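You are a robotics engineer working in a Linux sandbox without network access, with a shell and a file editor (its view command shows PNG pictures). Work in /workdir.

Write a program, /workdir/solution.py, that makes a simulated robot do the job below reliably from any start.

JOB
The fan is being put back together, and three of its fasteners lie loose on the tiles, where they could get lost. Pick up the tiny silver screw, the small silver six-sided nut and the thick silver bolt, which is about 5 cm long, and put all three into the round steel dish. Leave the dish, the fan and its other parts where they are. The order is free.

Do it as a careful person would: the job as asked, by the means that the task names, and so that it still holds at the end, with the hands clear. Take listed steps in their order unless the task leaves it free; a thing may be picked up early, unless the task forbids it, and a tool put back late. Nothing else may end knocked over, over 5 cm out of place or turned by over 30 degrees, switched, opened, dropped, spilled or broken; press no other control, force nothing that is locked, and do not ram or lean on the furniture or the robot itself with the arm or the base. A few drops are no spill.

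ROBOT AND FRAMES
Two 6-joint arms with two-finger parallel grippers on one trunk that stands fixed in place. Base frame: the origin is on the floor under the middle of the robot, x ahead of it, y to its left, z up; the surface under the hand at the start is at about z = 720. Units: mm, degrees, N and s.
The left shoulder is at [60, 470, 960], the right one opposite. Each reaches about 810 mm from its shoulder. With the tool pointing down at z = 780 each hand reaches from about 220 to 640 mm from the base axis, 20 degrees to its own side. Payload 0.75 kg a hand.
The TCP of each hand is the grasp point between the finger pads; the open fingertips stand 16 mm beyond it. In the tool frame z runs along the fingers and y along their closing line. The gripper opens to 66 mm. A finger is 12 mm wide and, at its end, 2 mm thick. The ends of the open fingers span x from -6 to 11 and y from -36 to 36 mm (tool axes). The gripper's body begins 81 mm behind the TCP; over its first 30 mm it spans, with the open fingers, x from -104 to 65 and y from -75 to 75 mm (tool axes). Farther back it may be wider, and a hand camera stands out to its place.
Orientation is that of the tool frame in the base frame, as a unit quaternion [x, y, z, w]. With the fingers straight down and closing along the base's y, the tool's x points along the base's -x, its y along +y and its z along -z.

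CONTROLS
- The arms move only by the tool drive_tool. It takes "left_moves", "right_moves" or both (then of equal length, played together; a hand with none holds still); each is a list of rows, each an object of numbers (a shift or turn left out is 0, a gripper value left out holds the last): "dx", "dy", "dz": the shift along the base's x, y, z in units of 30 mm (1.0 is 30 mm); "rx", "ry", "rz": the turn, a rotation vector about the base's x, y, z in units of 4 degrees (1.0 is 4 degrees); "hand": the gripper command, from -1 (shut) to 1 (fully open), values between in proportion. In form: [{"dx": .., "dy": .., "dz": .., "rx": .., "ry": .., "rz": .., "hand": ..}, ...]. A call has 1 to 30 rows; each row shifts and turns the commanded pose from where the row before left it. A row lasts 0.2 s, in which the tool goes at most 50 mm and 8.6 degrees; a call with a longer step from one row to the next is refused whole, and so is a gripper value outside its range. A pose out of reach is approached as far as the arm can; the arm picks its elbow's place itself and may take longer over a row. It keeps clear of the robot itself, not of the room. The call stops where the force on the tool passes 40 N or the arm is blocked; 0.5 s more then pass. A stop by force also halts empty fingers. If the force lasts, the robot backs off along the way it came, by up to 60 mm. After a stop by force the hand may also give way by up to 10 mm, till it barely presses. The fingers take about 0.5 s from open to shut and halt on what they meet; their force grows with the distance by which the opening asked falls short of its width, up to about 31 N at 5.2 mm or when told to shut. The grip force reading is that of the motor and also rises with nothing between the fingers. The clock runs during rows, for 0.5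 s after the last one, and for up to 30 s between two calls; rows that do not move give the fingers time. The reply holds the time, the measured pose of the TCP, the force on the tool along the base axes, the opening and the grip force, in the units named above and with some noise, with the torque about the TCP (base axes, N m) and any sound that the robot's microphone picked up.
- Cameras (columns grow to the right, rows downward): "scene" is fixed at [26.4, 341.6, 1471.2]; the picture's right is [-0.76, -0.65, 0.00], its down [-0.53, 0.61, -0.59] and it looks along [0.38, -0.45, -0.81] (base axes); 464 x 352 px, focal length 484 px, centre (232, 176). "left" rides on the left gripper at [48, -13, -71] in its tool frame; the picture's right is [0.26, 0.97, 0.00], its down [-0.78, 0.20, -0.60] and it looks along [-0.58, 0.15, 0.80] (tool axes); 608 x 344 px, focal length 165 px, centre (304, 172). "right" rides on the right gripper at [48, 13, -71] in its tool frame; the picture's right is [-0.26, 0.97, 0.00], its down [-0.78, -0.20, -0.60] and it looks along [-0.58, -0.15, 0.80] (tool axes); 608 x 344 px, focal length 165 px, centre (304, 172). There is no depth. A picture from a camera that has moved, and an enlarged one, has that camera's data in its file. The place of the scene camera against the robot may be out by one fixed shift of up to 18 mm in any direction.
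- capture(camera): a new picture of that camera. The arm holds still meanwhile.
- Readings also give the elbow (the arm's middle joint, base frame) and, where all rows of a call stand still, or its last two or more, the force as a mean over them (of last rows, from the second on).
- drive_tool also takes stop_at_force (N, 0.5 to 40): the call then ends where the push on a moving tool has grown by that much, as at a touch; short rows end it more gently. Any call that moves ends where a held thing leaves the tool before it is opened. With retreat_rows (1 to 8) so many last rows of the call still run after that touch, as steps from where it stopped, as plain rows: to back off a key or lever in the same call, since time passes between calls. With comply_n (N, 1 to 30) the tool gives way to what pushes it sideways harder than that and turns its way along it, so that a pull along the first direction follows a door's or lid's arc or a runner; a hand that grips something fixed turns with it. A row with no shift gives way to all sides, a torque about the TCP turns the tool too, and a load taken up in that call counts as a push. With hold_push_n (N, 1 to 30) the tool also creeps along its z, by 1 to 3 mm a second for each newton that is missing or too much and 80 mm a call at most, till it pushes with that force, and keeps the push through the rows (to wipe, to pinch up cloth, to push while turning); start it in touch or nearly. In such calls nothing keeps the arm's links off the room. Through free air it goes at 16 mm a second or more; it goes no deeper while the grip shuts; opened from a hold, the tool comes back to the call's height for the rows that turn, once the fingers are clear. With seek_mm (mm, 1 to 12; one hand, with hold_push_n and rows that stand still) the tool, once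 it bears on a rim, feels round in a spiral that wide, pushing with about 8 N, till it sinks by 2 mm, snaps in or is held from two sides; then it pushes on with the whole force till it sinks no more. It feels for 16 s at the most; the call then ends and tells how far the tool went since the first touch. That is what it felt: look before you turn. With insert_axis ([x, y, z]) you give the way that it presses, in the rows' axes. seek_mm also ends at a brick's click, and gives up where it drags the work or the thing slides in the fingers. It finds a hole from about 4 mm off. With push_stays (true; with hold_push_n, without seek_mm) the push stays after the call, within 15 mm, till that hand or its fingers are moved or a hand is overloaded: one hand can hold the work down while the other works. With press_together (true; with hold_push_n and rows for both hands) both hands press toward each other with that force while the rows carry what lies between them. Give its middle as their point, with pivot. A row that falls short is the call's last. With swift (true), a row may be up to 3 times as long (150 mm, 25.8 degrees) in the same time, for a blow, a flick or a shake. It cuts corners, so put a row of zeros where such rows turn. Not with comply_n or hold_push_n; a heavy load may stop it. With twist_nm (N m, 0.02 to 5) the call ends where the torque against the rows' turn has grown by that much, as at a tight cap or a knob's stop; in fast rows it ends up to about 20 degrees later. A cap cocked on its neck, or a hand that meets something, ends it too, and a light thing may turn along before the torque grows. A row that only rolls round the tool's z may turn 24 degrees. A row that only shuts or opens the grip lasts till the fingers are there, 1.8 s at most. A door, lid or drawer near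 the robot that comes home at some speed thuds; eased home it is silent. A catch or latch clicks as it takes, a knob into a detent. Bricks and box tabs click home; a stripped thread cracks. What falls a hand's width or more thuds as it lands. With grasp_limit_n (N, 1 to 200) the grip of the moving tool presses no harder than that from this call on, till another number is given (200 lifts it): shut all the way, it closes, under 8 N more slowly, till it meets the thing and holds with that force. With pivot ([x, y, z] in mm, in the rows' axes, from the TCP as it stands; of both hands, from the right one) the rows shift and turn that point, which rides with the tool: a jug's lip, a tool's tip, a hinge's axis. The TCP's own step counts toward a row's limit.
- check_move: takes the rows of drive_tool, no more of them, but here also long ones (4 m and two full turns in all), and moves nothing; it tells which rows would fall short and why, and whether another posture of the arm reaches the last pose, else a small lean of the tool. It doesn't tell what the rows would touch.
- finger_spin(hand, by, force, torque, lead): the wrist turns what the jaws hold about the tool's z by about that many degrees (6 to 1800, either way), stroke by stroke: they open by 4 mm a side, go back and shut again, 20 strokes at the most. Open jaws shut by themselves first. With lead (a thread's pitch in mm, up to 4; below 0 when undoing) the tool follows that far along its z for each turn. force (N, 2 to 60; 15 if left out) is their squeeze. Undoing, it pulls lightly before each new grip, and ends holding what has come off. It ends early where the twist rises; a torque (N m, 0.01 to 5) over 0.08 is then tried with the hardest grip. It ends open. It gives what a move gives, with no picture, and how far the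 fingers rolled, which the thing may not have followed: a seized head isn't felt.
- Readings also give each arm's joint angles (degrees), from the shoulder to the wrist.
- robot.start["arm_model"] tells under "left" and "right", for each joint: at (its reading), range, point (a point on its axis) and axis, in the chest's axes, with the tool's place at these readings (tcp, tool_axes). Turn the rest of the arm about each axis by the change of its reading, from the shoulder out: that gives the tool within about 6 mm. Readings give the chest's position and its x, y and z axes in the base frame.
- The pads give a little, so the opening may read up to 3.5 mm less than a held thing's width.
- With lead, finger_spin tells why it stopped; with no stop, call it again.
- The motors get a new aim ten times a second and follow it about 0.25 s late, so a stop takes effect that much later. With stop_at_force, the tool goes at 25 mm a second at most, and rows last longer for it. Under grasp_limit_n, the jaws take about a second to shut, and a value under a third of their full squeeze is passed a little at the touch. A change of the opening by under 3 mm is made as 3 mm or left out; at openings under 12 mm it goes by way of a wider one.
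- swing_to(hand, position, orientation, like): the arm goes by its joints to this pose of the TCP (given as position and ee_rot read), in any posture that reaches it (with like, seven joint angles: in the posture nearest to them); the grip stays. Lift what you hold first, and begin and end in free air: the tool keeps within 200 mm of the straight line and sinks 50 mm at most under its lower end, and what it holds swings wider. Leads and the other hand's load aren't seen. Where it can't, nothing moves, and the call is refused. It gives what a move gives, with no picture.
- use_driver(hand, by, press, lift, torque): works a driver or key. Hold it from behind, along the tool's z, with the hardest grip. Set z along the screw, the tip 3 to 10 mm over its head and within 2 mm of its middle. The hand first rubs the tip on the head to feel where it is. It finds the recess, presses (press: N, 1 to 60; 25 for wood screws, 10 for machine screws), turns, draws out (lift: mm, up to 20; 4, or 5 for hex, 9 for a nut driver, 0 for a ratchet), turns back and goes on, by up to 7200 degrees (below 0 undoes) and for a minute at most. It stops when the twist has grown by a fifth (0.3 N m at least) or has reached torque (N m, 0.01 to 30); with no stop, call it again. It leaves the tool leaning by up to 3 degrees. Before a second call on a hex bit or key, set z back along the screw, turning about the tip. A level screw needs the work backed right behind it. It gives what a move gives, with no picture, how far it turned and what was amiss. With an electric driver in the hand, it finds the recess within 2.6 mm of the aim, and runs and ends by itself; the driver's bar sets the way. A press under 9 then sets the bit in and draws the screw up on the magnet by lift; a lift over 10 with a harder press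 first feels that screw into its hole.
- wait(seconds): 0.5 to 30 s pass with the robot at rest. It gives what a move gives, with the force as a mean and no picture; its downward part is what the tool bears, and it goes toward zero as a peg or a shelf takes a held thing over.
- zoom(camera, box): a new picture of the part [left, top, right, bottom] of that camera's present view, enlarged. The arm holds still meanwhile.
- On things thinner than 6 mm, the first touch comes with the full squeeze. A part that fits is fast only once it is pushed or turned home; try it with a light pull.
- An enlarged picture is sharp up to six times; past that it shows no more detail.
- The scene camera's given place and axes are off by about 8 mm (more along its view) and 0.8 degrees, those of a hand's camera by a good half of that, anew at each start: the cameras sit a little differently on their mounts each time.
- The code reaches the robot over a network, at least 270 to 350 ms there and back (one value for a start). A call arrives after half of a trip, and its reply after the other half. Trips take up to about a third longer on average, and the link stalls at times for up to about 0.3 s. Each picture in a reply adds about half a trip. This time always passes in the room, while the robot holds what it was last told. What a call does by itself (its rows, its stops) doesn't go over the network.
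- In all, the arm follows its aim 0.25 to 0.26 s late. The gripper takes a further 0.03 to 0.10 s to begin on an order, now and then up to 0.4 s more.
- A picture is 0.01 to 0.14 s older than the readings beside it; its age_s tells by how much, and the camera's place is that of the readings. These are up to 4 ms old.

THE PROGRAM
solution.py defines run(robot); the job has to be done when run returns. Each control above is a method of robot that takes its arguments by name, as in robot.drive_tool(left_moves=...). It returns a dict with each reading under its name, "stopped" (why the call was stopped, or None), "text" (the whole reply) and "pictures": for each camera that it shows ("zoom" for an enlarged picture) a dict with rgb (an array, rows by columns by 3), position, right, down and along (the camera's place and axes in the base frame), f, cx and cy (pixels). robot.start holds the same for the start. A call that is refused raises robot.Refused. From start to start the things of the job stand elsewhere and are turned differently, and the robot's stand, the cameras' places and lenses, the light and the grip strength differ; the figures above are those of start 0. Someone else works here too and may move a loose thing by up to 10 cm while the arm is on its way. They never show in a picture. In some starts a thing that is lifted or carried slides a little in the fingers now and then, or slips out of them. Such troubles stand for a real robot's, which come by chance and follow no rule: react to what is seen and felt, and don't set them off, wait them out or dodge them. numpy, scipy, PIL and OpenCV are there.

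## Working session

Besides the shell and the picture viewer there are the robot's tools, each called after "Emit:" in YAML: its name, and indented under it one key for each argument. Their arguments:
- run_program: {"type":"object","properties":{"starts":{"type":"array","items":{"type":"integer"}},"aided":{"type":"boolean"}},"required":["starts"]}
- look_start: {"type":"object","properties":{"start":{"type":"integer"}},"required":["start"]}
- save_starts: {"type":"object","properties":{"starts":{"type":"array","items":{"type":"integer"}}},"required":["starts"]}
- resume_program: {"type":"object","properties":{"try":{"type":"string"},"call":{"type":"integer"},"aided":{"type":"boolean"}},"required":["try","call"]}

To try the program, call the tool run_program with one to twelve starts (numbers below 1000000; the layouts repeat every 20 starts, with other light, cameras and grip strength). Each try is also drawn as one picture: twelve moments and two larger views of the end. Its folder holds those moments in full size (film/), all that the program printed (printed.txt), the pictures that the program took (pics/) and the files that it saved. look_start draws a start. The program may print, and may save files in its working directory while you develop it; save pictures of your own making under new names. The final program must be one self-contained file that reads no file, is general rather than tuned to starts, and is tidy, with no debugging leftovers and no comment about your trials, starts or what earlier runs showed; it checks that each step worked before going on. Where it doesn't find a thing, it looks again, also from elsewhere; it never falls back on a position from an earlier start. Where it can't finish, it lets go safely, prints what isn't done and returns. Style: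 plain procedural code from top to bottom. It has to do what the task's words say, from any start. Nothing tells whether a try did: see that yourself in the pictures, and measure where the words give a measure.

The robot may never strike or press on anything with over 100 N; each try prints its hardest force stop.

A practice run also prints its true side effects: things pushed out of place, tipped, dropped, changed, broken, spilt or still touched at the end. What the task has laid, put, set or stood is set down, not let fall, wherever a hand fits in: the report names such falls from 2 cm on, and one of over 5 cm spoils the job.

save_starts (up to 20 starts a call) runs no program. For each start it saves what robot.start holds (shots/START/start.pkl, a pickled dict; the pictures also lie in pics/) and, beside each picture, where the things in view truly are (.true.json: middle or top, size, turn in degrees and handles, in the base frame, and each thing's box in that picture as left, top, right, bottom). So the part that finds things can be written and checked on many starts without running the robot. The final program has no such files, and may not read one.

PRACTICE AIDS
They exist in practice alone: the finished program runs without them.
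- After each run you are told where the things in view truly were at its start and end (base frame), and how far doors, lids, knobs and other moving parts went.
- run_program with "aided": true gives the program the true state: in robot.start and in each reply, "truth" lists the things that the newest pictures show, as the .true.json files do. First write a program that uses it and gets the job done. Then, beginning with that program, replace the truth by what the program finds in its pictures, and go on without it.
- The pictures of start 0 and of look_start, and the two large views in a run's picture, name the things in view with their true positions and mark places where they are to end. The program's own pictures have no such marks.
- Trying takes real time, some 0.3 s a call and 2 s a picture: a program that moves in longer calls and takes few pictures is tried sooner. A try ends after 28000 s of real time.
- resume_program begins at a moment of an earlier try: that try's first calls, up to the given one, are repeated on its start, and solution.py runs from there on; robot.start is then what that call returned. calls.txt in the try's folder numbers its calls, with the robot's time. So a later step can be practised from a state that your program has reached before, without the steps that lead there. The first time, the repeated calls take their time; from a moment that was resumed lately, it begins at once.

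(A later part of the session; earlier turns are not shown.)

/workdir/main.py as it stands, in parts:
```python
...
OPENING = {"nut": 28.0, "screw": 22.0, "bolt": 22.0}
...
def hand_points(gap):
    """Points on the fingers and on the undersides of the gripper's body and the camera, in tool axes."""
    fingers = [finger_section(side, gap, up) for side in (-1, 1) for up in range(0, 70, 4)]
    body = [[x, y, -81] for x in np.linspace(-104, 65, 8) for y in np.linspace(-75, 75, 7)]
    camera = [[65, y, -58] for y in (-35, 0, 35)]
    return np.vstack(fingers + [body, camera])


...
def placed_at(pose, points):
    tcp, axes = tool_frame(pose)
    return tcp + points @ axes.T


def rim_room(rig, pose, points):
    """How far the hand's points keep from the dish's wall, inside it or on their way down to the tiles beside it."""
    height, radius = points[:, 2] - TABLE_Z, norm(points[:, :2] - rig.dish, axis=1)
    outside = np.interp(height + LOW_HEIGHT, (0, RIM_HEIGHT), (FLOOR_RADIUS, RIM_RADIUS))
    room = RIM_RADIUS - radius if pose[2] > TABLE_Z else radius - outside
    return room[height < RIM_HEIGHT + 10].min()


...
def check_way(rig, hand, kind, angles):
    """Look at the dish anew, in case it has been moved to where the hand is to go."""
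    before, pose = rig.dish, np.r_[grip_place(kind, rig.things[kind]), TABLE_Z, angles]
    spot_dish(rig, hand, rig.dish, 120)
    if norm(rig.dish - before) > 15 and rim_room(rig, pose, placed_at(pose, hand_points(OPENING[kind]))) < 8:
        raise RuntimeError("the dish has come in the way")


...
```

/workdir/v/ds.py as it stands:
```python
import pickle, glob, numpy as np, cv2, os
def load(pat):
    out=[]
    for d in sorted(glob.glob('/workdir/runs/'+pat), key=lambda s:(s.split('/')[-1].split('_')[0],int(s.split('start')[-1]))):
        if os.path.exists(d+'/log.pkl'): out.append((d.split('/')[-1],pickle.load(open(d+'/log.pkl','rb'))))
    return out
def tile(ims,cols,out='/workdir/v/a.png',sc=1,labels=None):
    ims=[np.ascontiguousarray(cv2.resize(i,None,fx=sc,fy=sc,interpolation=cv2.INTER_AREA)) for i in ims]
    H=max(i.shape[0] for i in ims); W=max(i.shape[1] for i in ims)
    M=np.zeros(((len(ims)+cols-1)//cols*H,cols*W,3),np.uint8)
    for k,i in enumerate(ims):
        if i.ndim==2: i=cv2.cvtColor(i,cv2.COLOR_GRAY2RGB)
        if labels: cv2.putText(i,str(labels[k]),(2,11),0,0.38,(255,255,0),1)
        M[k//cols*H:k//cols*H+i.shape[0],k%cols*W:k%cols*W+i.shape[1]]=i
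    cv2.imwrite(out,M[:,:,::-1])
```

View /workdir/runs/031_start5024/film.png

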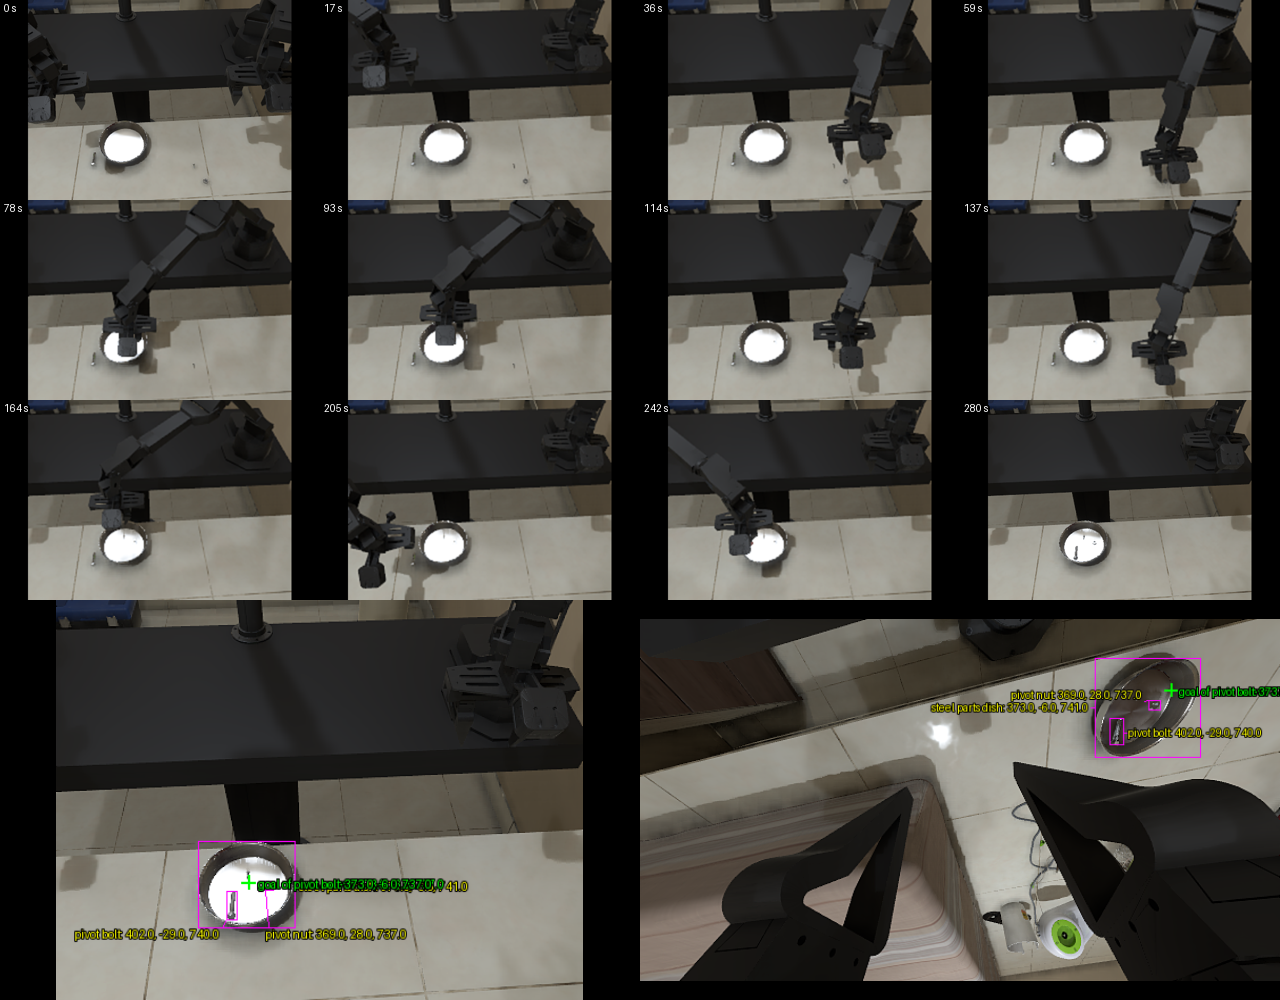

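View /workdir/runs/032_start77715/film.png

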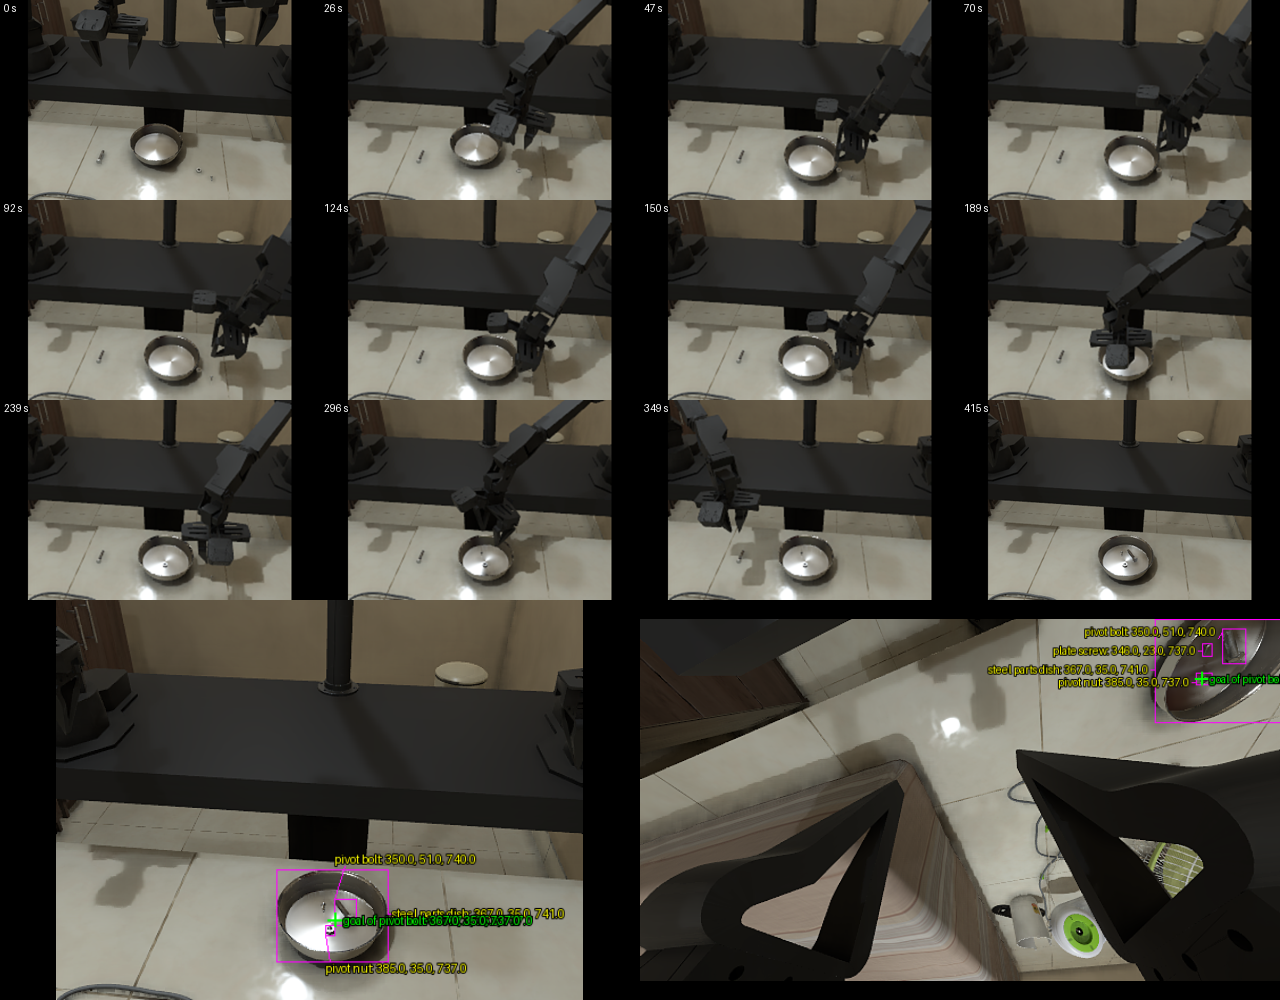

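```bash
cd /workdir; ls runs/031_start5024/pics | tail -14; head -c 1500 runs/032_start77715/calls.txt; echo; ls runs/032_start77715/pics | head -80 | tr '\n' ' '
```

```text
237_zoom.json
237_zoom.png
238_zoom.json
238_zoom.png
239_zoom.json
239_zoom.png
240_zoom.json
240_zoom.png
241_zoom.json
241_zoom.png
242_zoom.json
242_zoom.png
243_zoom.json
243_zoom.png
1 0.2 s zoom
2 1.3 s zoom
3 4.6 s drive_tool
4 6.7 s drive_tool
5 7.0 s capture
6 7.7 s zoom
7 8.3 s zoom
8 9.6 s zoom
9 10.8 s zoom
10 12.0 s zoom
11 13.1 s zoom
12 14.2 s zoom
13 15.3 s zoom
14 16.4 s zoom
15 19.4 s drive_tool
16 20.9 s drive_tool
17 21.2 s zoom
18 22.3 s capture
19 25.6 s drive_tool
20 25.9 s capture
21 26.6 s zoom
22 30.0 s drive_tool
23 30.4 s capture
24 32.5 s drive_tool
25 36.6 s drive_tool
26 36.9 s zoom
27 38.1 s capture
28 41.6 s drive_tool
29 42.0 s capture
30 42.8 s zoom
31 46.5 s drive_tool
32 46.8 s capture
33 49.2 s drive_tool
34 50.7 s drive_tool
35 51.0 s zoom
36 52.1 s capture
37 56.0 s drive_tool
38 56.5 s capture
39 57.1 s zoom
40 61.0 s drive_tool
41 61.3 s capture
42 63.7 s drive_tool
43 65.2 s drive_tool
44 65.5 s zoom
45 66.4 s capture
46 70.4 s drive_tool
47 70.8 s capture
48 71.5 s zoom
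49 75.3 s drive_tool
50 75.6 s capture
51 78.0 s drive_tool
52 79.4 s drive_tool
53 79.7 s zoom
54 80.8 s capture
55 84.8 s drive_tool
56 85.2 s capture
57 85.9 s zoom
58 89.8 s drive_tool
59 90.1 s capture
60 92.4 s drive_tool
61 93.9 s drive_tool
62 94.2 s zoom
63 95.3 s capture
64 99.3 s drive_tool
65 99.6 s capture
66 100.3 s zoom
67 104.2 s drive_tool
68 104.5 s capture
69 106.8 s drive_tool
70 108.3 s drive_tool
71 108.7 s zoom
72 109.9 s capture
73 114.1 s drive_tool
74 114.4 s capture
75 115.0 s zoom
76 119.0 s drive_tool
77 119.3 s capture
78 120.0 s zoom
79 124.0 s drive_tool
80 124.3 s capture
81 125.0 s zoom
82 129.1 s drive_tool
83 129.4 
000_left.json 000_left.png 000_right.json 000_right.png 000_scene.json 000_scene.png 001_zoom.json 001_zoom.png 002_zoom.json 002_zoom.png 006_left.json 006_left.png 007_zoom.json 007_zoom.png 008_zoom.json 008_zoom.png 009_zoom.json 009_zoom.png 010_zoom.json 010_zoom.png 011_zoom.json 011_zoom.png 013_zoom.json 013_zoom.png 014_zoom.json 014_zoom.png 015_zoom.json 015_zoom.png 016_zoom.json 016_zoom.png 020_zoom.json 020_zoom.png 021_left.json 021_left.png 024_left.json 024_left.png 025_zoom.json 025_zoom.png 027_left.json 027_left.png 031_zoom.json 031_zoom.png 032_left.json 032_left.png 035_left.json 035_left.png 036_zoom.json 036_zoom.png 039_left.json 039_left.png 042_zoom.json 042_zoom.png 043_left.json 043_left.png 046_left.json 046_left.png 047_zoom.json 047_zoom.png 050_left.json 050_left.png 054_zoom.json 054_zoom.png 055_left.json 055_left.png 058_left.json 058_left.png 059_zoom.json 059_zoom.png 061_left.json 061_left.png 065_zoom.json 065_zoom.png 066_left.json 066_left.png 069_left.json 069_left.png 070_zoom.json 070_zoom.png 073_left.json 073_left.png 
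```

```bash
cd /workdir/v; cat > q.py <<'E'
import glob,cv2,json,numpy as np,sys
from ds import tile
sys.path.insert(0,'/workdir'); import main as m
fs=sorted(glob.glob('/workdir/runs/031_start5024/pics/*zoom.png'))[-8:][:3]
ims=[cv2.resize(cv2.imread(f)[:,:,::-1],(608,344)) for f in fs]; lab=['5024 '+f[-12:] for f in fs]
for n in (21,24,27,32,35,39,43,46,50):
    f='/workdir/runs/032_start77715/pics/%03d_left.png'%n
    ims.append(cv2.imread(f)[:,:,::-1]); lab.append('77715 %d'%n)
tile(ims,3,labels=lab,sc=0.75)
print(open('/workdir/runs/032_start77715/pics/021_left.json').read()[:600])
E
python3 q.py
```

```text
{"position": [323.6, 112.7, 916.9], "right": [0.1867, 0.9825, -0.0032], "down": [0.7925, -0.1487, 0.5914], "along": [0.5805, -0.1129, -0.8064], "f": 164.7, "cx": 304.0, "cy": 172.0, "age_s": 0.084}
```

View /workdir/v/a.png

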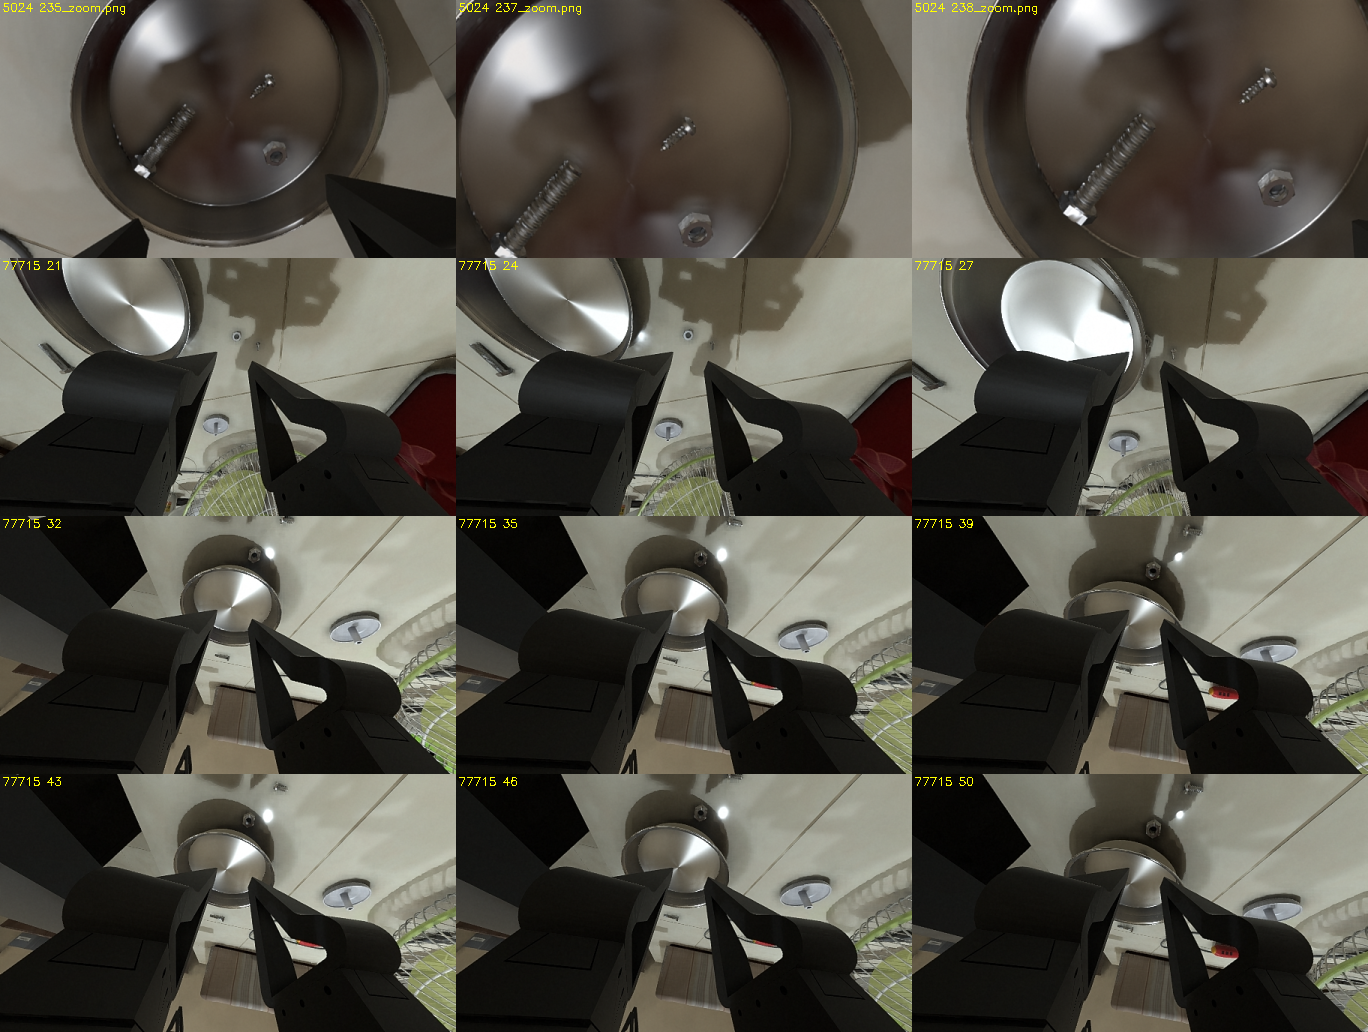

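```bash
cd /workdir; cmp main.py solution.py && cp v/wrapper.py solution.py; cat solution.py
```

```text
import sys; sys.path.insert(0,'/workdir')
from dev import run
```

Emit:
run_program:
  starts: [77715,435,455,475,495,515,535,555,575,595]
  aided: true

```text
start 77715: the program ran to its end; ended at 279 s after 211 calls; force stops 0; side effects: none; picture: runs/033_start77715/film.png
truly, at the start (base frame, mm): steel parts dish middle [320.0, 4.0, 741.0], turned -112.0 degrees; pivot nut middle [382.0, 127.0, 723.0], turned -25.0 degrees; pivot bolt middle [363.0, -150.0, 725.0], turned -90.0 degrees; cross-head screwdriver middle [725.0, -144.0, 733.0], turned 93.0 degrees
truly, at the end (base frame, mm): plate screw middle [296.0, -7.0, 737.0], turned -79.0 degrees; steel parts dish middle [320.0, 4.0, 741.0], turned -112.0 degrees; pivot nut middle [340.0, 3.0, 737.0], turned 1.0 degrees; pivot bolt middle [299.0, 15.0, 739.0], turned -93.0 degrees
truly, parts that move: fan rotor turns from 0 (shut) to 360 (open) degrees: 0 at the start, 0 to 0 on the way, 0 at the end
The nut is in the dish.
The screw is in the dish.
The bolt is in the dish.

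start 435: the program ran to its end; ended at 258 s after 194 calls; force stops 0; side effects: none; picture: runs/033_start435/film.png
truly, at the start (base frame, mm): steel parts dish middle [320.0, 4.0, 741.0], turned -112.0 degrees; pivot nut middle [382.0, 127.0, 723.0], turned -25.0 degrees; pivot bolt middle [363.0, -150.0, 725.0], turned -90.0 degrees; speed knob middle [576.0, 50.0, 737.0], turned -50.0 degrees; front guard middle [793.0, 129.0, 930.0], turned 18.0 degrees; cross-head screwdriver middle [725.0, -144.0, 733.0], turned 93.0 degrees; swing cord toggle middle [661.0, -200.0, 725.0], turned -98.0 degrees; mains cord middle [700.0, -180.0, 731.0]; fan rotor middle [815.0, 128.0, 899.0], turned to 0.0 degrees (shut 0.0, open 360.0)
truly, at the end (base frame, mm): plate screw middle [303.0, -9.0, 737.0], turned -73.0 degrees; steel parts dish middle [320.0, 4.0, 741.0], turned -112.0 degrees; pivot nut middle [340.0, 18.0, 737.0], turned 2.0 degrees; pivot bolt middle [305.0, 17.0, 740.0], turned -78.0 degrees
truly, parts that move: fan rotor turns from 0 (shut) to 360 (open) degrees: 0 at the start, 0 to 0 on the way, 0 at the end
The nut is in the dish.
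The screw is in the dish.
The bolt is in the dish.

start 455: the program ran to its end; ended at 259 s after 191 calls; force stops 0; side effects: none; picture: runs/033_start455/film.png
truly, at the start (base frame, mm): steel parts dish middle [320.0, 4.0, 741.0], turned -112.0 degrees; pivot nut middle [382.0, 127.0, 723.0], turned -25.0 degrees; pivot bolt middle [363.0, -150.0, 725.0], turned -90.0 degrees; speed knob middle [576.0, 50.0, 737.0], turned -50.0 degrees
truly, at the end (base frame, mm): plate screw middle [299.0, 6.0, 737.0], turned -85.0 degrees; steel parts dish middle [320.0, 4.0, 741.0], turned -112.0 degrees; pivot nut middle [340.0, 4.0, 737.0], turned 2.0 degrees; pivot bolt middle [317.0, 21.0, 739.0], turned -93.0 degrees
truly, parts that move: fan rotor turns from 0 (shut) to 360 (open) degrees: 0 at the start, 0 to 0 on the way, 0 at the end
The nut is in the dish.
The screw is in the dish.
The bolt is in the dish.

start 475: the program ran to its end; ended at 286 s after 209 calls; force stops 0; side effects: none; picture: runs/033_start475/film.png
truly, at the start (base frame, mm): steel parts dish middle [320.0, 4.0, 741.0], turned -112.0 degrees; pivot nut middle [382.0, 127.0, 723.0], turned -25.0 degrees; pivot bolt middle [363.0, -150.0, 725.0], turned -90.0 degrees; speed knob middle [576.0, 50.0, 737.0], turned -50.0 degrees; front guard middle [793.0, 129.0, 930.0], turned 18.0 degrees; fan rotor middle [815.0, 128.0, 899.0], turned to 0.0 degrees (shut 0.0, open 360.0)
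truly, at the end (base frame, mm): plate screw middle [301.0, 6.0, 737.0], turned -81.0 degrees; steel parts dish middle [320.0, 4.0, 741.0], turned -112.0 degrees; pivot nut middle [339.0, 4.0, 737.0], turned 1.0 degrees; pivot bolt middle [313.0, -37.0, 739.0], turned -93.0 degrees
truly, parts that move: fan rotor turns from 0 (shut) to 360 (open) degrees: 0 at the start, 0 to 0 on the way, 0 at the end
The nut is in the dish.
The screw is in the dish.
The bolt is in the dish.

start 495: the program ran to its end; ended at 266 s after 203 calls; force stops 0; side effects: none; picture: runs/033_start495/film.png
truly, at the start (base frame, mm): steel parts dish middle [320.0, 4.0, 741.0], turned -112.0 degrees; pivot nut middle [382.0, 127.0, 723.0], turned -25.0 degrees; pivot bolt middle [363.0, -150.0, 725.0], turned -90.0 degrees; speed knob middle [576.0, 50.0, 737.0], turned -50.0 degrees; cross-head screwdriver middle [725.0, -144.0, 733.0], turned 93.0 degrees
truly, at the end (base frame, mm): plate screw middle [303.0, -9.0, 737.0], turned -83.0 degrees; steel parts dish middle [320.0, 4.0, 741.0], turned -112.0 degrees; pivot nut middle [341.0, 7.0, 737.0], turned 1.0 degrees; pivot bolt middle [302.0, 12.0, 739.0], turned -93.0 degrees
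truly, parts that move: fan rotor turns from 0 (shut) to 360 (open) degrees: 0 at the start, 0 to 0 on the way, 0 at the end
The nut is in the dish.
The screw is in the dish.
The bolt is in the dish.

start 515: the program ran to its end; ended at 283 s after 207 calls; force stops 0; side effects: none; picture: runs/033_start515/film.png
truly, at the start (base frame, mm): plate screw middle [405.0, 160.0, 722.0], turned -90.0 degrees; steel parts dish middle [320.0, 4.0, 741.0], turned -112.0 degrees; pivot nut middle [382.0, 127.0, 723.0], turned -25.0 degrees; pivot bolt middle [363.0, -150.0, 725.0], turned -90.0 degrees; cross-head screwdriver middle [725.0, -144.0, 733.0], turned 93.0 degrees; swing cord toggle middle [661.0, -200.0, 725.0], turned -98.0 degrees; speed knob middle [576.0, 50.0, 737.0], turned -50.0 degrees; front guard middle [793.0, 129.0, 930.0], turned 18.0 degrees; mains cord middle [700.0, -180.0, 731.0]; fan rotor middle [815.0, 128.0, 899.0], turned to 0.0 degrees (shut 0.0, open 360.0)
truly, at the end (base frame, mm): plate screw middle [297.0, 7.0, 737.0], turned -83.0 degrees; steel parts dish middle [320.0, 4.0, 741.0], turned -112.0 degrees; pivot nut middle [342.0, 4.0, 737.0], turned 1.0 degrees; pivot bolt middle [316.0, -35.0, 739.0], turned -93.0 degrees
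truly, parts that move: fan rotor turns from 0 (shut) to 360 (open) degrees: 0 at the start, 0 to 0 on the way, 0 at the end
The nut is in the dish.
The screw is in the dish.
The bolt is in the dish.

start 535: the program ran to its end; ended at 292 s after 214 calls; force stops 0; side effects: none; picture: runs/033_start535/film.png
truly, at the start (base frame, mm): steel parts dish middle [320.0, 4.0, 741.0], turned -112.0 degrees; pivot nut middle [382.0, 127.0, 723.0], turned -25.0 degrees; pivot bolt middle [363.0, -150.0, 725.0], turned -90.0 degrees; speed knob middle [576.0, 50.0, 737.0], turned -50.0 degrees; cross-head screwdriver middle [725.0, -144.0, 733.0], turned 93.0 degrees; front guard middle [793.0, 129.0, 930.0], turned 18.0 degrees; mains cord middle [700.0, -180.0, 731.0]
truly, at the end (base frame, mm): plate screw middle [297.0, 4.0, 737.0], turned -81.0 degrees; steel parts dish middle [320.0, 4.0, 741.0], turned -112.0 degrees; pivot nut middle [340.0, 5.0, 737.0], turned -59.0 degrees; pivot bolt middle [313.0, -34.0, 739.0], turned -93.0 degrees
truly, parts that move: fan rotor turns from 0 (shut) to 360 (open) degrees: 0 at the start, 0 to 0 on the way, 0 at the end
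the dish has come in the way
The nut is in the dish.
The screw is in the dish.
The bolt is in the dish.

start 555: the program ran to its end; ended at 298 s after 228 calls; force stops 0; side effects: none; picture: runs/033_start555/film.png
truly, at the start (base frame, mm): steel parts dish middle [320.0, 4.0, 741.0], turned -112.0 degrees; pivot nut middle [382.0, 127.0, 723.0], turned -25.0 degrees; pivot bolt middle [363.0, -150.0, 725.0], turned -90.0 degrees; front guard middle [793.0, 129.0, 930.0], turned 18.0 degrees
truly, at the end (base frame, mm): plate screw middle [297.0, 9.0, 737.0], turned 77.0 degrees; steel parts dish middle [320.0, 4.0, 741.0], turned -112.0 degrees; pivot nut middle [339.0, 9.0, 737.0], turned 1.0 degrees; pivot bolt middle [309.0, -36.0, 739.0], turned -93.0 degrees
truly, parts that move: fan rotor turns from 0 (shut) to 360 (open) degrees: 0 at the start, 0 to 0 on the way, 0 at the end
The nut is in the dish.
The screw is in the dish.
The bolt is in the dish.

start 575: the program ran to its end; ended at 265 s after 188 calls; force stops 0; side effects: none; picture: runs/033_start575/film.png
truly, at the start (base frame, mm): plate screw middle [405.0, 160.0, 722.0], turned -90.0 degrees; steel parts dish middle [320.0, 4.0, 741.0], turned -112.0 degrees; pivot nut middle [382.0, 127.0, 723.0], turned -25.0 degrees; pivot bolt middle [363.0, -150.0, 725.0], turned -90.0 degrees; swing cord toggle middle [661.0, -200.0, 725.0], turned -98.0 degrees; cross-head screwdriver middle [725.0, -144.0, 733.0], turned 93.0 degrees; speed knob middle [576.0, 50.0, 737.0], turned -50.0 degrees; mains cord middle [700.0, -180.0, 731.0]
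truly, at the end (base frame, mm): plate screw middle [299.0, 6.0, 737.0], turned -83.0 degrees; steel parts dish middle [320.0, 4.0, 741.0], turned -112.0 degrees; pivot nut middle [339.0, 5.0, 737.0], turned 1.0 degrees; pivot bolt middle [315.0, -34.0, 739.0], turned -93.0 degrees
truly, parts that move: fan rotor turns from 0 (shut) to 360 (open) degrees: 0 at the start, 0 to 0 on the way, 0 at the end
The nut is in the dish.
The screw is in the dish.
The bolt is in the dish.

start 595: the program ran to its end; ended at 289 s after 216 calls; force stops 0; side effects: none; picture: runs/033_start595/film.png
truly, at the start (base frame, mm): steel parts dish middle [320.0, 4.0, 741.0], turned -112.0 degrees; pivot nut middle [382.0, 127.0, 723.0], turned -25.0 degrees; pivot bolt middle [363.0, -150.0, 725.0], turned -90.0 degrees; speed knob middle [576.0, 50.0, 737.0], turned -50.0 degrees; front guard middle [793.0, 129.0, 930.0], turned 18.0 degrees; cross-head screwdriver middle [725.0, -144.0, 733.0], turned 93.0 degrees; fan rotor middle [815.0, 128.0, 899.0], turned to 0.0 degrees (shut 0.0, open 360.0)
truly, at the end (base frame, mm): plate screw middle [304.0, 13.0, 737.0], turned -77.0 degrees; steel parts dish middle [320.0, 4.0, 741.0], turned -112.0 degrees; pivot nut middle [341.0, 6.0, 737.0], turned 1.0 degrees; pivot bolt middle [301.0, -32.0, 740.0], turned -92.0 degrees
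truly, parts that move: fan rotor turns from 0 (shut) to 360 (open) degrees: 0 at the start, 0 to 0 on the way, 0 at the end
The nut is in the dish.
The screw is in the dish.
The bolt is in the dish.
```

Emit:
resume_program:
  try: "032_start77715"
  call: 24
  aided: true

```text
start 77715: the program ran to its end; ended at 660 s after 439 calls; force stops 1, the hardest at 45 N; side effects: none; picture: runs/034_start77715/film.png
truly, at the start (base frame, mm): steel parts dish middle [320.0, 4.0, 741.0], turned -112.0 degrees; pivot nut middle [382.0, 127.0, 723.0], turned -25.0 degrees; pivot bolt middle [363.0, -150.0, 725.0], turned -90.0 degrees; cross-head screwdriver middle [725.0, -144.0, 733.0], turned 93.0 degrees
truly, at the end (base frame, mm): plate screw middle [397.0, 39.0, 737.0], turned -66.0 degrees; steel parts dish middle [370.0, 38.0, 741.0], turned -113.0 degrees; pivot nut middle [354.0, 62.0, 737.0], turned 65.0 degrees; pivot bolt middle [343.0, 19.0, 740.0], turned -84.0 degrees
truly, parts that move: fan rotor turns from 0 (shut) to 360 (open) degrees: 0 at the start, 0 to 0 on the way, 0 at the end
the dish has come in the way
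the dish has come in the way
the dish has come in the way
the dish has come in the way
the dish has come in the way
the dish has come in the way
the left arm did not get there: stopped in row 12 (left hand): the force on the tool passed its limit at 45 N (the readings are from after the stop); the commanded pose is now the measured one
the dish has come in the way
The nut is in the dish.
The screw is in the dish.
The bolt is in the dish.
```

```bash
cd /workdir; grep -v "z aim\|set_gap\|find_specks\|-> {}\|spot_dish\|search\|plan_release\|miss\|!!\|confirm  ->" runs/034_start77715/trace.txt | sed 's/(pic, //' | cut -c1-150 | awk '/> confirm/{c++} c>=1' | sed -n '1,60p'; python3 - <<'E'
import pickle,numpy as np
L=pickle.load(open('/workdir/runs/034_start77715/log.pkl','rb')); last=None
for e in L:
    if e['tag']=='pic':
        t=(tuple(e['T']['dish'][:2]),tuple(e['T']['nut'][:2]))
        if t!=last: print(e['n'],np.array(t).ravel(),e['stack'])
        last=t
E
```

```text
168 248.8 > confirm (left, nut)
168 248.8   plan_grasp (left, nut) -> [-92.  25.   0.]  
169 263.8   travel (left, [380.  112.1 830.  -92.   25.    0. ]) -> None  
171 265.2   find_fasteners [380.  112.1], 720.00, None, False) -> {nut:0.64@[389.4 113.2]/5}  
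172 265.2   match_dish [366.8  31.1], 120) -> (0.75, [372.1  33.4])  
172 265.2   plan_grasp (left, nut) -> [-96.8  25.    0. ]  
172 265.2 > hover (left, nut, [-96.8  25.    0. ])
173 270.4   approach (left, [389.4 113.2 815.  -96.8  25.    0. ]) -> None err [ 0.7  0.1  8.5 -0.3  1.6 -1.4] 
174 270.4   match_dish [372.1  33.4], 120) -> (0.70, [371.3  34.1])  
175 270.4   find_fasteners [389.4 113.2], 720.00, nut, False) -> {nut:0.62@[388.5 114.5]/5}  
176 275.3   approach (left, [388.5 114.5 780.  -96.8  25.    0. ]) -> None err [-0.4  1.7  0.2 -0.3  1.6 -1.4] 
177 275.3   match_dish [371.3  34.1], 120) -> (0.42, [369.1  51.4])  
177 275.3 PRINT the dish has come in the way
177 275.3 > confirm (left, nut)
177 275.3   plan_grasp (left, nut) -> [-96.8  25.    0. ]  
179 279.4   travel (left, [388.5 114.5 830.  -96.8  25.    0. ]) -> None  
180 279.4   find_fasteners [388.5 114.5], 720.00, None, False) -> {nut:0.52@[389.  112.5]/6}  
181 279.4   match_dish [369.1  51.4], 120) -> (0.73, [371.3  32.6])  
181 279.4   plan_grasp (left, nut) -> [-95.6  25.    0. ]  
181 279.4 > hover (left, nut, [-95.6  25.    0. ])
182 284.4   approach (left, [389.  112.5 815.  -95.6  25.    0. ]) -> None err [ 0.6 -1.3 -0.9  0.1  1.4 -1.7] 
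183 284.4   match_dish [371.3  32.6], 120) -> (0.70, [372.1  33.4])  
184 284.4   find_fasteners [389.  112.5], 720.00, nut, False) -> {nut:0.60@[388.5 115.4]/5}  
185 289.4   approach (left, [388.5 115.4 780.  -95.6  25.    0. ]) -> None err [-2.  -0.7  1.6 -0.   1.6 -1.7] 
186 289.4   match_dish [372.1  33.4], 120) -> (0.44, [372.8  53.6])  
186 289.4 PRINT the dish has come in the way
186 289.4 > confirm (left, nut)
186 289.4   plan_grasp (left, nut) -> [-96.3  25.    0. ]  
188 293.5   travel (left, [388.5 115.4 830.  -96.3  25.    0. ]) -> None  
189 293.5   find_fasteners [388.5 115.4], 720.00, None, False) -> {nut:0.55@[389.  112.3]/6}  
190 293.5   match_dish [372.8  53.6], 120) -> (0.75, [372.1  33.4])  
190 293.5   plan_grasp (left, nut) -> [-95.9  25.    0. ]  
190 293.5 > hover (left, nut, [-95.9  25.    0. ])
191 298.7   approach (left, [389.  112.3 815.  -95.9  25.    0. ]) -> None err [ 2.6  1.1 -1.2 -0.1  1.8 -1.5] 
192 298.7   match_dish [372.1  33.4], 120) -> (0.67, [372.8  34.1])  
193 298.7   find_fasteners [389.  112.3], 720.00, nut, False) -> {nut:0.54@[389.  115.4]/6}  
194 303.6   approach (left, [389.  115.4 780.  -95.9  25.    0. ]) -> None err [-1.4 -0.5  0.  -0.1  1.8 -1.5] 
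195 303.6   match_dish [372.8  34.1], 120) -> (0.42, [373.6  54.4])  
195 303.6 PRINT the dish has come in the way
195 303.6 > confirm (left, nut)
195 303.6   plan_grasp (left, nut) -> [-95.4  25.    0. ]  
197 307.7   travel (left, [389.  115.4 830.  -95.4  25.    0. ]) -> None  
198 307.7   find_fasteners [389.  115.4], 720.00, None, False) -> {nut:0.63@[389.2 112.8]/6}  
199 307.7   match_dish [373.6  54.4], 120) -> (0.76, [372.8  32.6])  
199 307.7   plan_grasp (left, nut) -> [-95.8  25.    0. ]  
199 307.7 > hover (left, nut, [-95.8  25.    0. ])
200 312.8   approach (left, [389.2 112.8 815.  -95.8  25.    0. ]) -> None err [-0.7  1.5  0.2 -0.   1.7 -1.5] 
201 312.8   match_dish [372.8  32.6], 120) -> (0.69, [372.1  33.4])  
202 312.8   find_fasteners [389.2 112.8], 720.00, nut, False) -> {nut:0.61@[388.8 115. ]/7}  
203 317.6   approach (left, [388.8 115.  780.  -95.8  25.    0. ]) -> None err [ 0.5 -0.8 -0.1  0.   1.9 -1.7] 
204 317.6   match_dish [372.1  33.4], 120) -> (0.42, [372.8  53.6])  
204 317.6 PRINT the dish has come in the way
204 317.6 > confirm (left, nut)
204 317.6   plan_grasp (left, nut) -> [-94.3  25.    0. ]  
206 322.0   travel (left, [388.8 115.  830.  -94.3  25.    0. ]) -> None  
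207 322.0   find_fasteners [388.8 115. ], 720.00, None, False) -> {nut:0.60@[389.2 113.2]/5}  
208 322.0   match_dish [372.8  53.6], 120) -> (0.74, [372.1  33.4])  
208 322.0   plan_grasp (left, nut) -> [-96.8  25.    0. ]  
208 322.0 > hover (left, nut, [-96.8  25.    0. ])
209 327.4   approach (left, [389.2 113.2 815.  -96.8  25.    0. ]) -> None err [-0.4 -0.8  0.1 -0.2  1.7 -1.4] 
2 [366.  51. 382. 127.] ['calibrate']
234 [364.  47. 382. 127.] ['hover']
239 [371.  46. 382. 127.] ['confirm']
367 [370.  41. 382. 127.] ['hover']
370 [370.  38. 382. 127.] ['hover']
373 [370.  38. 379. 128.] ['hover']
398 [370.  38. 377.  27.] ['put_in_dish']
400 [370.  38. 357.  59.] ['put_in_dish']
428 [370.  38. 354.  62.] ['look_into_dish']
```

```bash
cd /workdir; grep -v "z aim\|set_gap\|find_specks\|-> {}\|spot_dish\|search\|plan_release\|!!\|confirm  ->" runs/034_start77715/trace.txt | sed 's/(pic, //' | cut -c1-150 | awk '($1>=222 && $1<=248) || ($1>=358 && $1<=392)'; grep STOP runs/034_start77715/trace.txt | cut -c1-250
```

```text
222 346.6   match_dish [372.1  33.4], 120) -> (0.44, [369.8  50.6])  
222 346.6 PRINT the dish has come in the way
222 346.6 > confirm (left, nut)
222 346.6   plan_grasp (left, nut) -> [-96.  25.   0.]  
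224 350.8   travel (left, [388.8 115.2 830.  -96.   25.    0. ]) -> None  
225 350.8   find_fasteners [388.8 115.2], 720.00, None, False) -> {nut:0.60@[389.2 112.8]/6}  
226 350.8   match_dish [369.8  50.6], 120) -> (0.76, [372.1  33.4])  
226 350.8   plan_grasp (left, nut) -> [-95.4  15.    0. ]  
226 350.8 > hover (left, nut, [-95.4  15.    0. ])
227 355.9   approach (left, [389.2 112.8 815.  -95.4  15.    0. ]) -> None err [ 1.6 -0.2 -0.9  0.1  1.7 -1.5] 
228 355.9   match_dish [372.1  33.4], 120) -> (0.69, [366.8  34.1])  
229 355.9   find_fasteners [389.2 112.8], 720.00, nut, False) -> {nut:0.62@[384.4 113. ]/6, screw:0.67@[379.4  93.7]/167}  
229 355.9   miss (left, nut) -> [0.2 6.5]  
230 360.8   approach (left, [384.4 113.  780.  -95.4  15.    0. ]) -> None err [-0.7  0.2 -0.6  0.1  1.7 -1.5] 
231 360.8   match_dish [366.8  34.1], 120) -> (0.39, [367.6  31.9])  
232 360.8   find_fasteners [384.4 113. ], 720.00, nut, False) -> {nut:0.64@[384.6 115.6]/5, screw:0.84@[381.3  88.2]/191}  
232 360.8   miss (left, nut) -> [2.5 0.7]  
233 365.6   approach (left, [384.6 115.6 740.  -95.4  15.    0. ]) -> None err [ 8.1  5.1 11.6 -0.3  2.  -0.6] 
234 365.6   match_dish [367.6  31.9], 120) -> (0.36, [366.8  13.1])  
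235 365.6   find_fasteners [384.6 115.6], 720.00, nut, False) -> {nut:0.48@[384.8 117.2]/1, screw:0.73@[407.2 150.8]/188}  
235 365.6   miss (left, nut) -> [4.3 7.5]  
236 370.6   STOP time: 370.6 | left_position: [386.8, 121.5, 768.3] | left_ee_rot: [0.737, 0.659, -0.112, 0.095] | left_ft_force: [-2.0, 3.0, 2.3] | l
236 370.6 PRINT the left arm did not get there: stopped in row 12 (left hand): the force on the tool passed its limit at 45 N (the readings are from a
236 370.6 > confirm (left, nut)
236 370.6   plan_grasp (left, nut) -> [-88.   0.   0.]  
238 374.9   travel (left, [384.8 117.2 830.  -88.    0.    0. ]) -> None  
239 374.9   find_fasteners [384.8 117.2], 720.00, None, False) -> {nut:0.67@[377.1 110.8]/5, screw:1.00@[399.1 143.4]/180}  
240 374.9   match_dish [366.8  13.1], 120) -> (0.65, [364.6  30.4])  
240 374.9   plan_grasp (left, nut) -> [-96.4  15.    0. ]  
240 374.9 > hover (left, nut, [-96.4  15.    0. ])
241 380.5   approach (left, [377.1 110.8 815.  -96.4  15.    0. ]) -> None err [ -9.5  -5.7 -23.7   0.3  -0.1   0.2] 
242 380.5   match_dish [364.6  30.4], 120) -> (0.51, [374.3  26.6])  
243 380.5   find_fasteners [377.1 110.8], 720.00, nut, False) -> {nut:0.69@[383.9 114.7]/6, screw:0.63@[380.   88.4]/197}  
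243 380.5   miss (left, nut) -> [11.3 15.2]  
244 385.9   approach (left, [383.9 114.7 780.  -96.4  15.    0. ]) -> None err [ 1.1  0.9 -0.3  0.1 -0.1  0.2] 
245 385.9   match_dish [374.3  26.6], 120) -> (0.35, [364.6  67.9])  
245 385.9 PRINT the dish has come in the way
245 385.9 > confirm (left, screw)
245 385.9   plan_grasp (left, screw) -> [ 12. -20. -14.]  
247 394.1   travel (left, [399.1 143.4 830.   12.  -20.  -14. ]) -> None  
358 547.1   find_fasteners [386.8 113.1], 720.00, None, True) -> {nut:0.71@[388.5 113.5]/7}  [1.2s]
359 547.1   match_dish [372.1  45.4], 120) -> (0.67, [377.3  26.6])  
359 547.1   plan_grasp (left, nut) -> [-82.5  25.    0. ]  
359 547.1 > hover (left, nut, [-82.5  25.    0. ])
360 553.1   approach (left, [388.5 113.5 815.  -82.5  25.    0. ]) -> None err [-0.1  0.1 -2.5  0.2 -0.4  0.3] 
361 553.1   match_dish [377.3  26.6], 120) -> (0.71, [376.6  30.4])  
362 553.1   find_fasteners [388.5 113.5], 720.00, nut, True) -> {nut:0.65@[388.7 116.8]/7}  
362 553.1   miss (left, nut) -> [3.1 0.8]  
363 558.1   approach (left, [388.7 116.8 780.  -82.5  25.    0. ]) -> None err [ 0.3  0.4  0.6  0.3 -0.3  0.3] 
364 558.1   match_dish [376.6  30.4], 120) -> (0.46, [380.3  31.1])  
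365 558.1   find_fasteners [388.7 116.8], 720.00, nut, True) -> {nut:0.64@[389.2 119. ]/8, screw:0.63@[385.   78.6]/180}  
365 558.1   miss (left, nut) -> [1.8 0.3]  
366 563.2   approach (left, [389.2 119.  740.  -82.5  25.    0. ]) -> None err [ 6.2  3.3 11.2 -0.1  0.3  1. ] 
367 563.2   match_dish [380.3  31.1], 120) -> (0.32, [390.1  12.4])  
368 563.2   find_fasteners [389.2 119. ], 720.00, nut, True) -> {nut:0.58@[389.4 121. ]/3}  [1.2s]
368 563.2   miss (left, nut) -> [0.5 6.1]  
369 568.8   approach (left, [389.4 121.  740.  -82.5  25.    0. ]) -> None err [ -8.3  -3.2 -11.4   0.5  -0.3   0.1] 
370 568.8   match_dish [390.1  12.4], 120) -> (0.20, [470.3  83.6])  
371 568.8   find_fasteners [389.4 121. ], 720.00, nut, True) -> {nut:0.54@[389.4 121.9]/15}  
371 568.8   miss (left, nut) -> [2.9 8.8]  
372 574.2   approach (left, [389.4 121.9 740.  -82.5  25.    0. ]) -> None err [ 0.  -1.1 -1.1  0.3 -0.1  0.1] 
373 574.2   match_dish [390.1  12.4], 120) -> (0.25, [387.8  -3.4])  
374 574.2   find_fasteners [389.4 121.9], 720.00, nut, True) -> {nut:0.50@[386.3 122.3]/12}  [1.2s]
374 574.2   miss (left, nut) -> [2.  2.9]  
374 574.2 > pinch (left, nut, [-82.5  25.    0. ])
374 574.2   > touch_down (left, 720.00)
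383 586.0   touch_down  -> 724.70  
384 586.0   find_fasteners [386.3 122.3], 724.70, nut, True) -> {nut:0.45@[385.  127.8]/10}  [1.1s]
384 586.0   miss (left, nut) -> [8.7 4.5]  
385 591.2   approach (left, [385.  127.8 744.7 -82.5  25.    0. ]) -> None err [ 1.3  0.7  0.5  0.3 -0.1  0.1] 
385 591.2   > touch_down (left, 720.00)
236 370.6   STOP time: 370.6 | left_position: [386.8, 121.5, 768.3] | left_ee_rot: [0.737, 0.659, -0.112, 0.095] | left_ft_force: [-2.0, 3.0, 2.3] | left_mean force: [-10.26, 26.08, 32.08] | left_ft_torque: [-0.07, -0.15, -0.04] | left_finger_gap: 28
```

```bash
cd /workdir; python3 - <<'E'
s=open('main.py').read()
a='''    if norm(rig.dish - before) > 15 and rim_room(rig, pose, placed_at(pose, hand_points(OPENING[kind]))) < 8:
        raise RuntimeError("the dish has come in the way")
'''
b='''    if norm(rig.dish - before) < 28:    # so small a shift lies within the error of a low, flat view
        rig.dish = before
    elif rim_room(rig, pose, placed_at(pose, hand_points(OPENING[kind]))) < 8:
        raise RuntimeError("the dish has come in the way")
'''
assert s.count(a)==1
open('main.py','w').write(s.replace(a,b))
E
diff v/main_028.py main.py
```

```text
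754c754,756
<     if norm(rig.dish - before) > 15 and rim_room(rig, pose, placed_at(pose, hand_points(OPENING[kind]))) < 8:
---
>     if norm(rig.dish - before) < 28:    # so small a shift lies within the error of a low, flat view
>         rig.dish = before
>     elif rim_room(rig, pose, placed_at(pose, hand_points(OPENING[kind]))) < 8:
```

Emit:
resume_program:
  try: "032_start77715"
  call: 24
  aided: true

```text
start 77715: the program ran to its end; ended at 531 s after 368 calls; force stops 0; side effects: none; picture: runs/035_start77715/film.png
truly, at the start (base frame, mm): steel parts dish middle [320.0, 4.0, 741.0], turned -112.0 degrees; pivot nut middle [382.0, 127.0, 723.0], turned -25.0 degrees; pivot bolt middle [363.0, -150.0, 725.0], turned -90.0 degrees; cross-head screwdriver middle [725.0, -144.0, 733.0], turned 93.0 degrees
truly, at the end (base frame, mm): plate screw middle [349.0, 50.0, 737.0], turned -83.0 degrees; steel parts dish middle [366.0, 42.0, 741.0], turned -116.0 degrees; pivot nut middle [390.0, 38.0, 737.0], turned 62.0 degrees; pivot bolt middle [351.0, 9.0, 740.0], turned -78.0 degrees
truly, parts that move: fan rotor turns from 0 (shut) to 360 (open) degrees: 0 at the start, 0 to 0 on the way, 0 at the end
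The nut is in the dish.
The screw is in the dish.
The bolt is in the dish.
```

Emit:
resume_program:
  try: "025_start335"
  call: 25
  aided: true

```text
start 335: the program ran to its end; ended at 525 s after 349 calls; force stops 0; side effects: none; picture: runs/036_start335/film.png
truly, at the start (base frame, mm): steel parts dish middle [320.0, 4.0, 741.0], turned -112.0 degrees; pivot nut middle [382.0, 127.0, 723.0], turned -25.0 degrees; pivot bolt middle [363.0, -150.0, 725.0], turned -90.0 degrees
truly, at the end (base frame, mm): plate screw middle [335.0, 52.0, 737.0], turned -79.0 degrees; steel parts dish middle [352.0, 41.0, 741.0], turned -113.0 degrees; pivot nut middle [373.0, 36.0, 737.0], turned 65.0 degrees; pivot bolt middle [328.0, 7.0, 740.0], turned -93.0 degrees
truly, parts that move: fan rotor turns from 0 (shut) to 360 (open) degrees: 0 at the start, 0 to 0 on the way, 0 at the end
The nut is in the dish.
The screw is in the dish.
The bolt is in the dish.
```

```bash
cd /workdir; cp main.py solution.py; cp main.py v/main_036.py; awk 'length>120' solution.py | wc -l; head -3 solution.py
```

```text
0
"""Put the loose screw, nut and bolt into the round steel dish.

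The hand cameras search the tiles. Each fastener is approached in stages with a look at every
```

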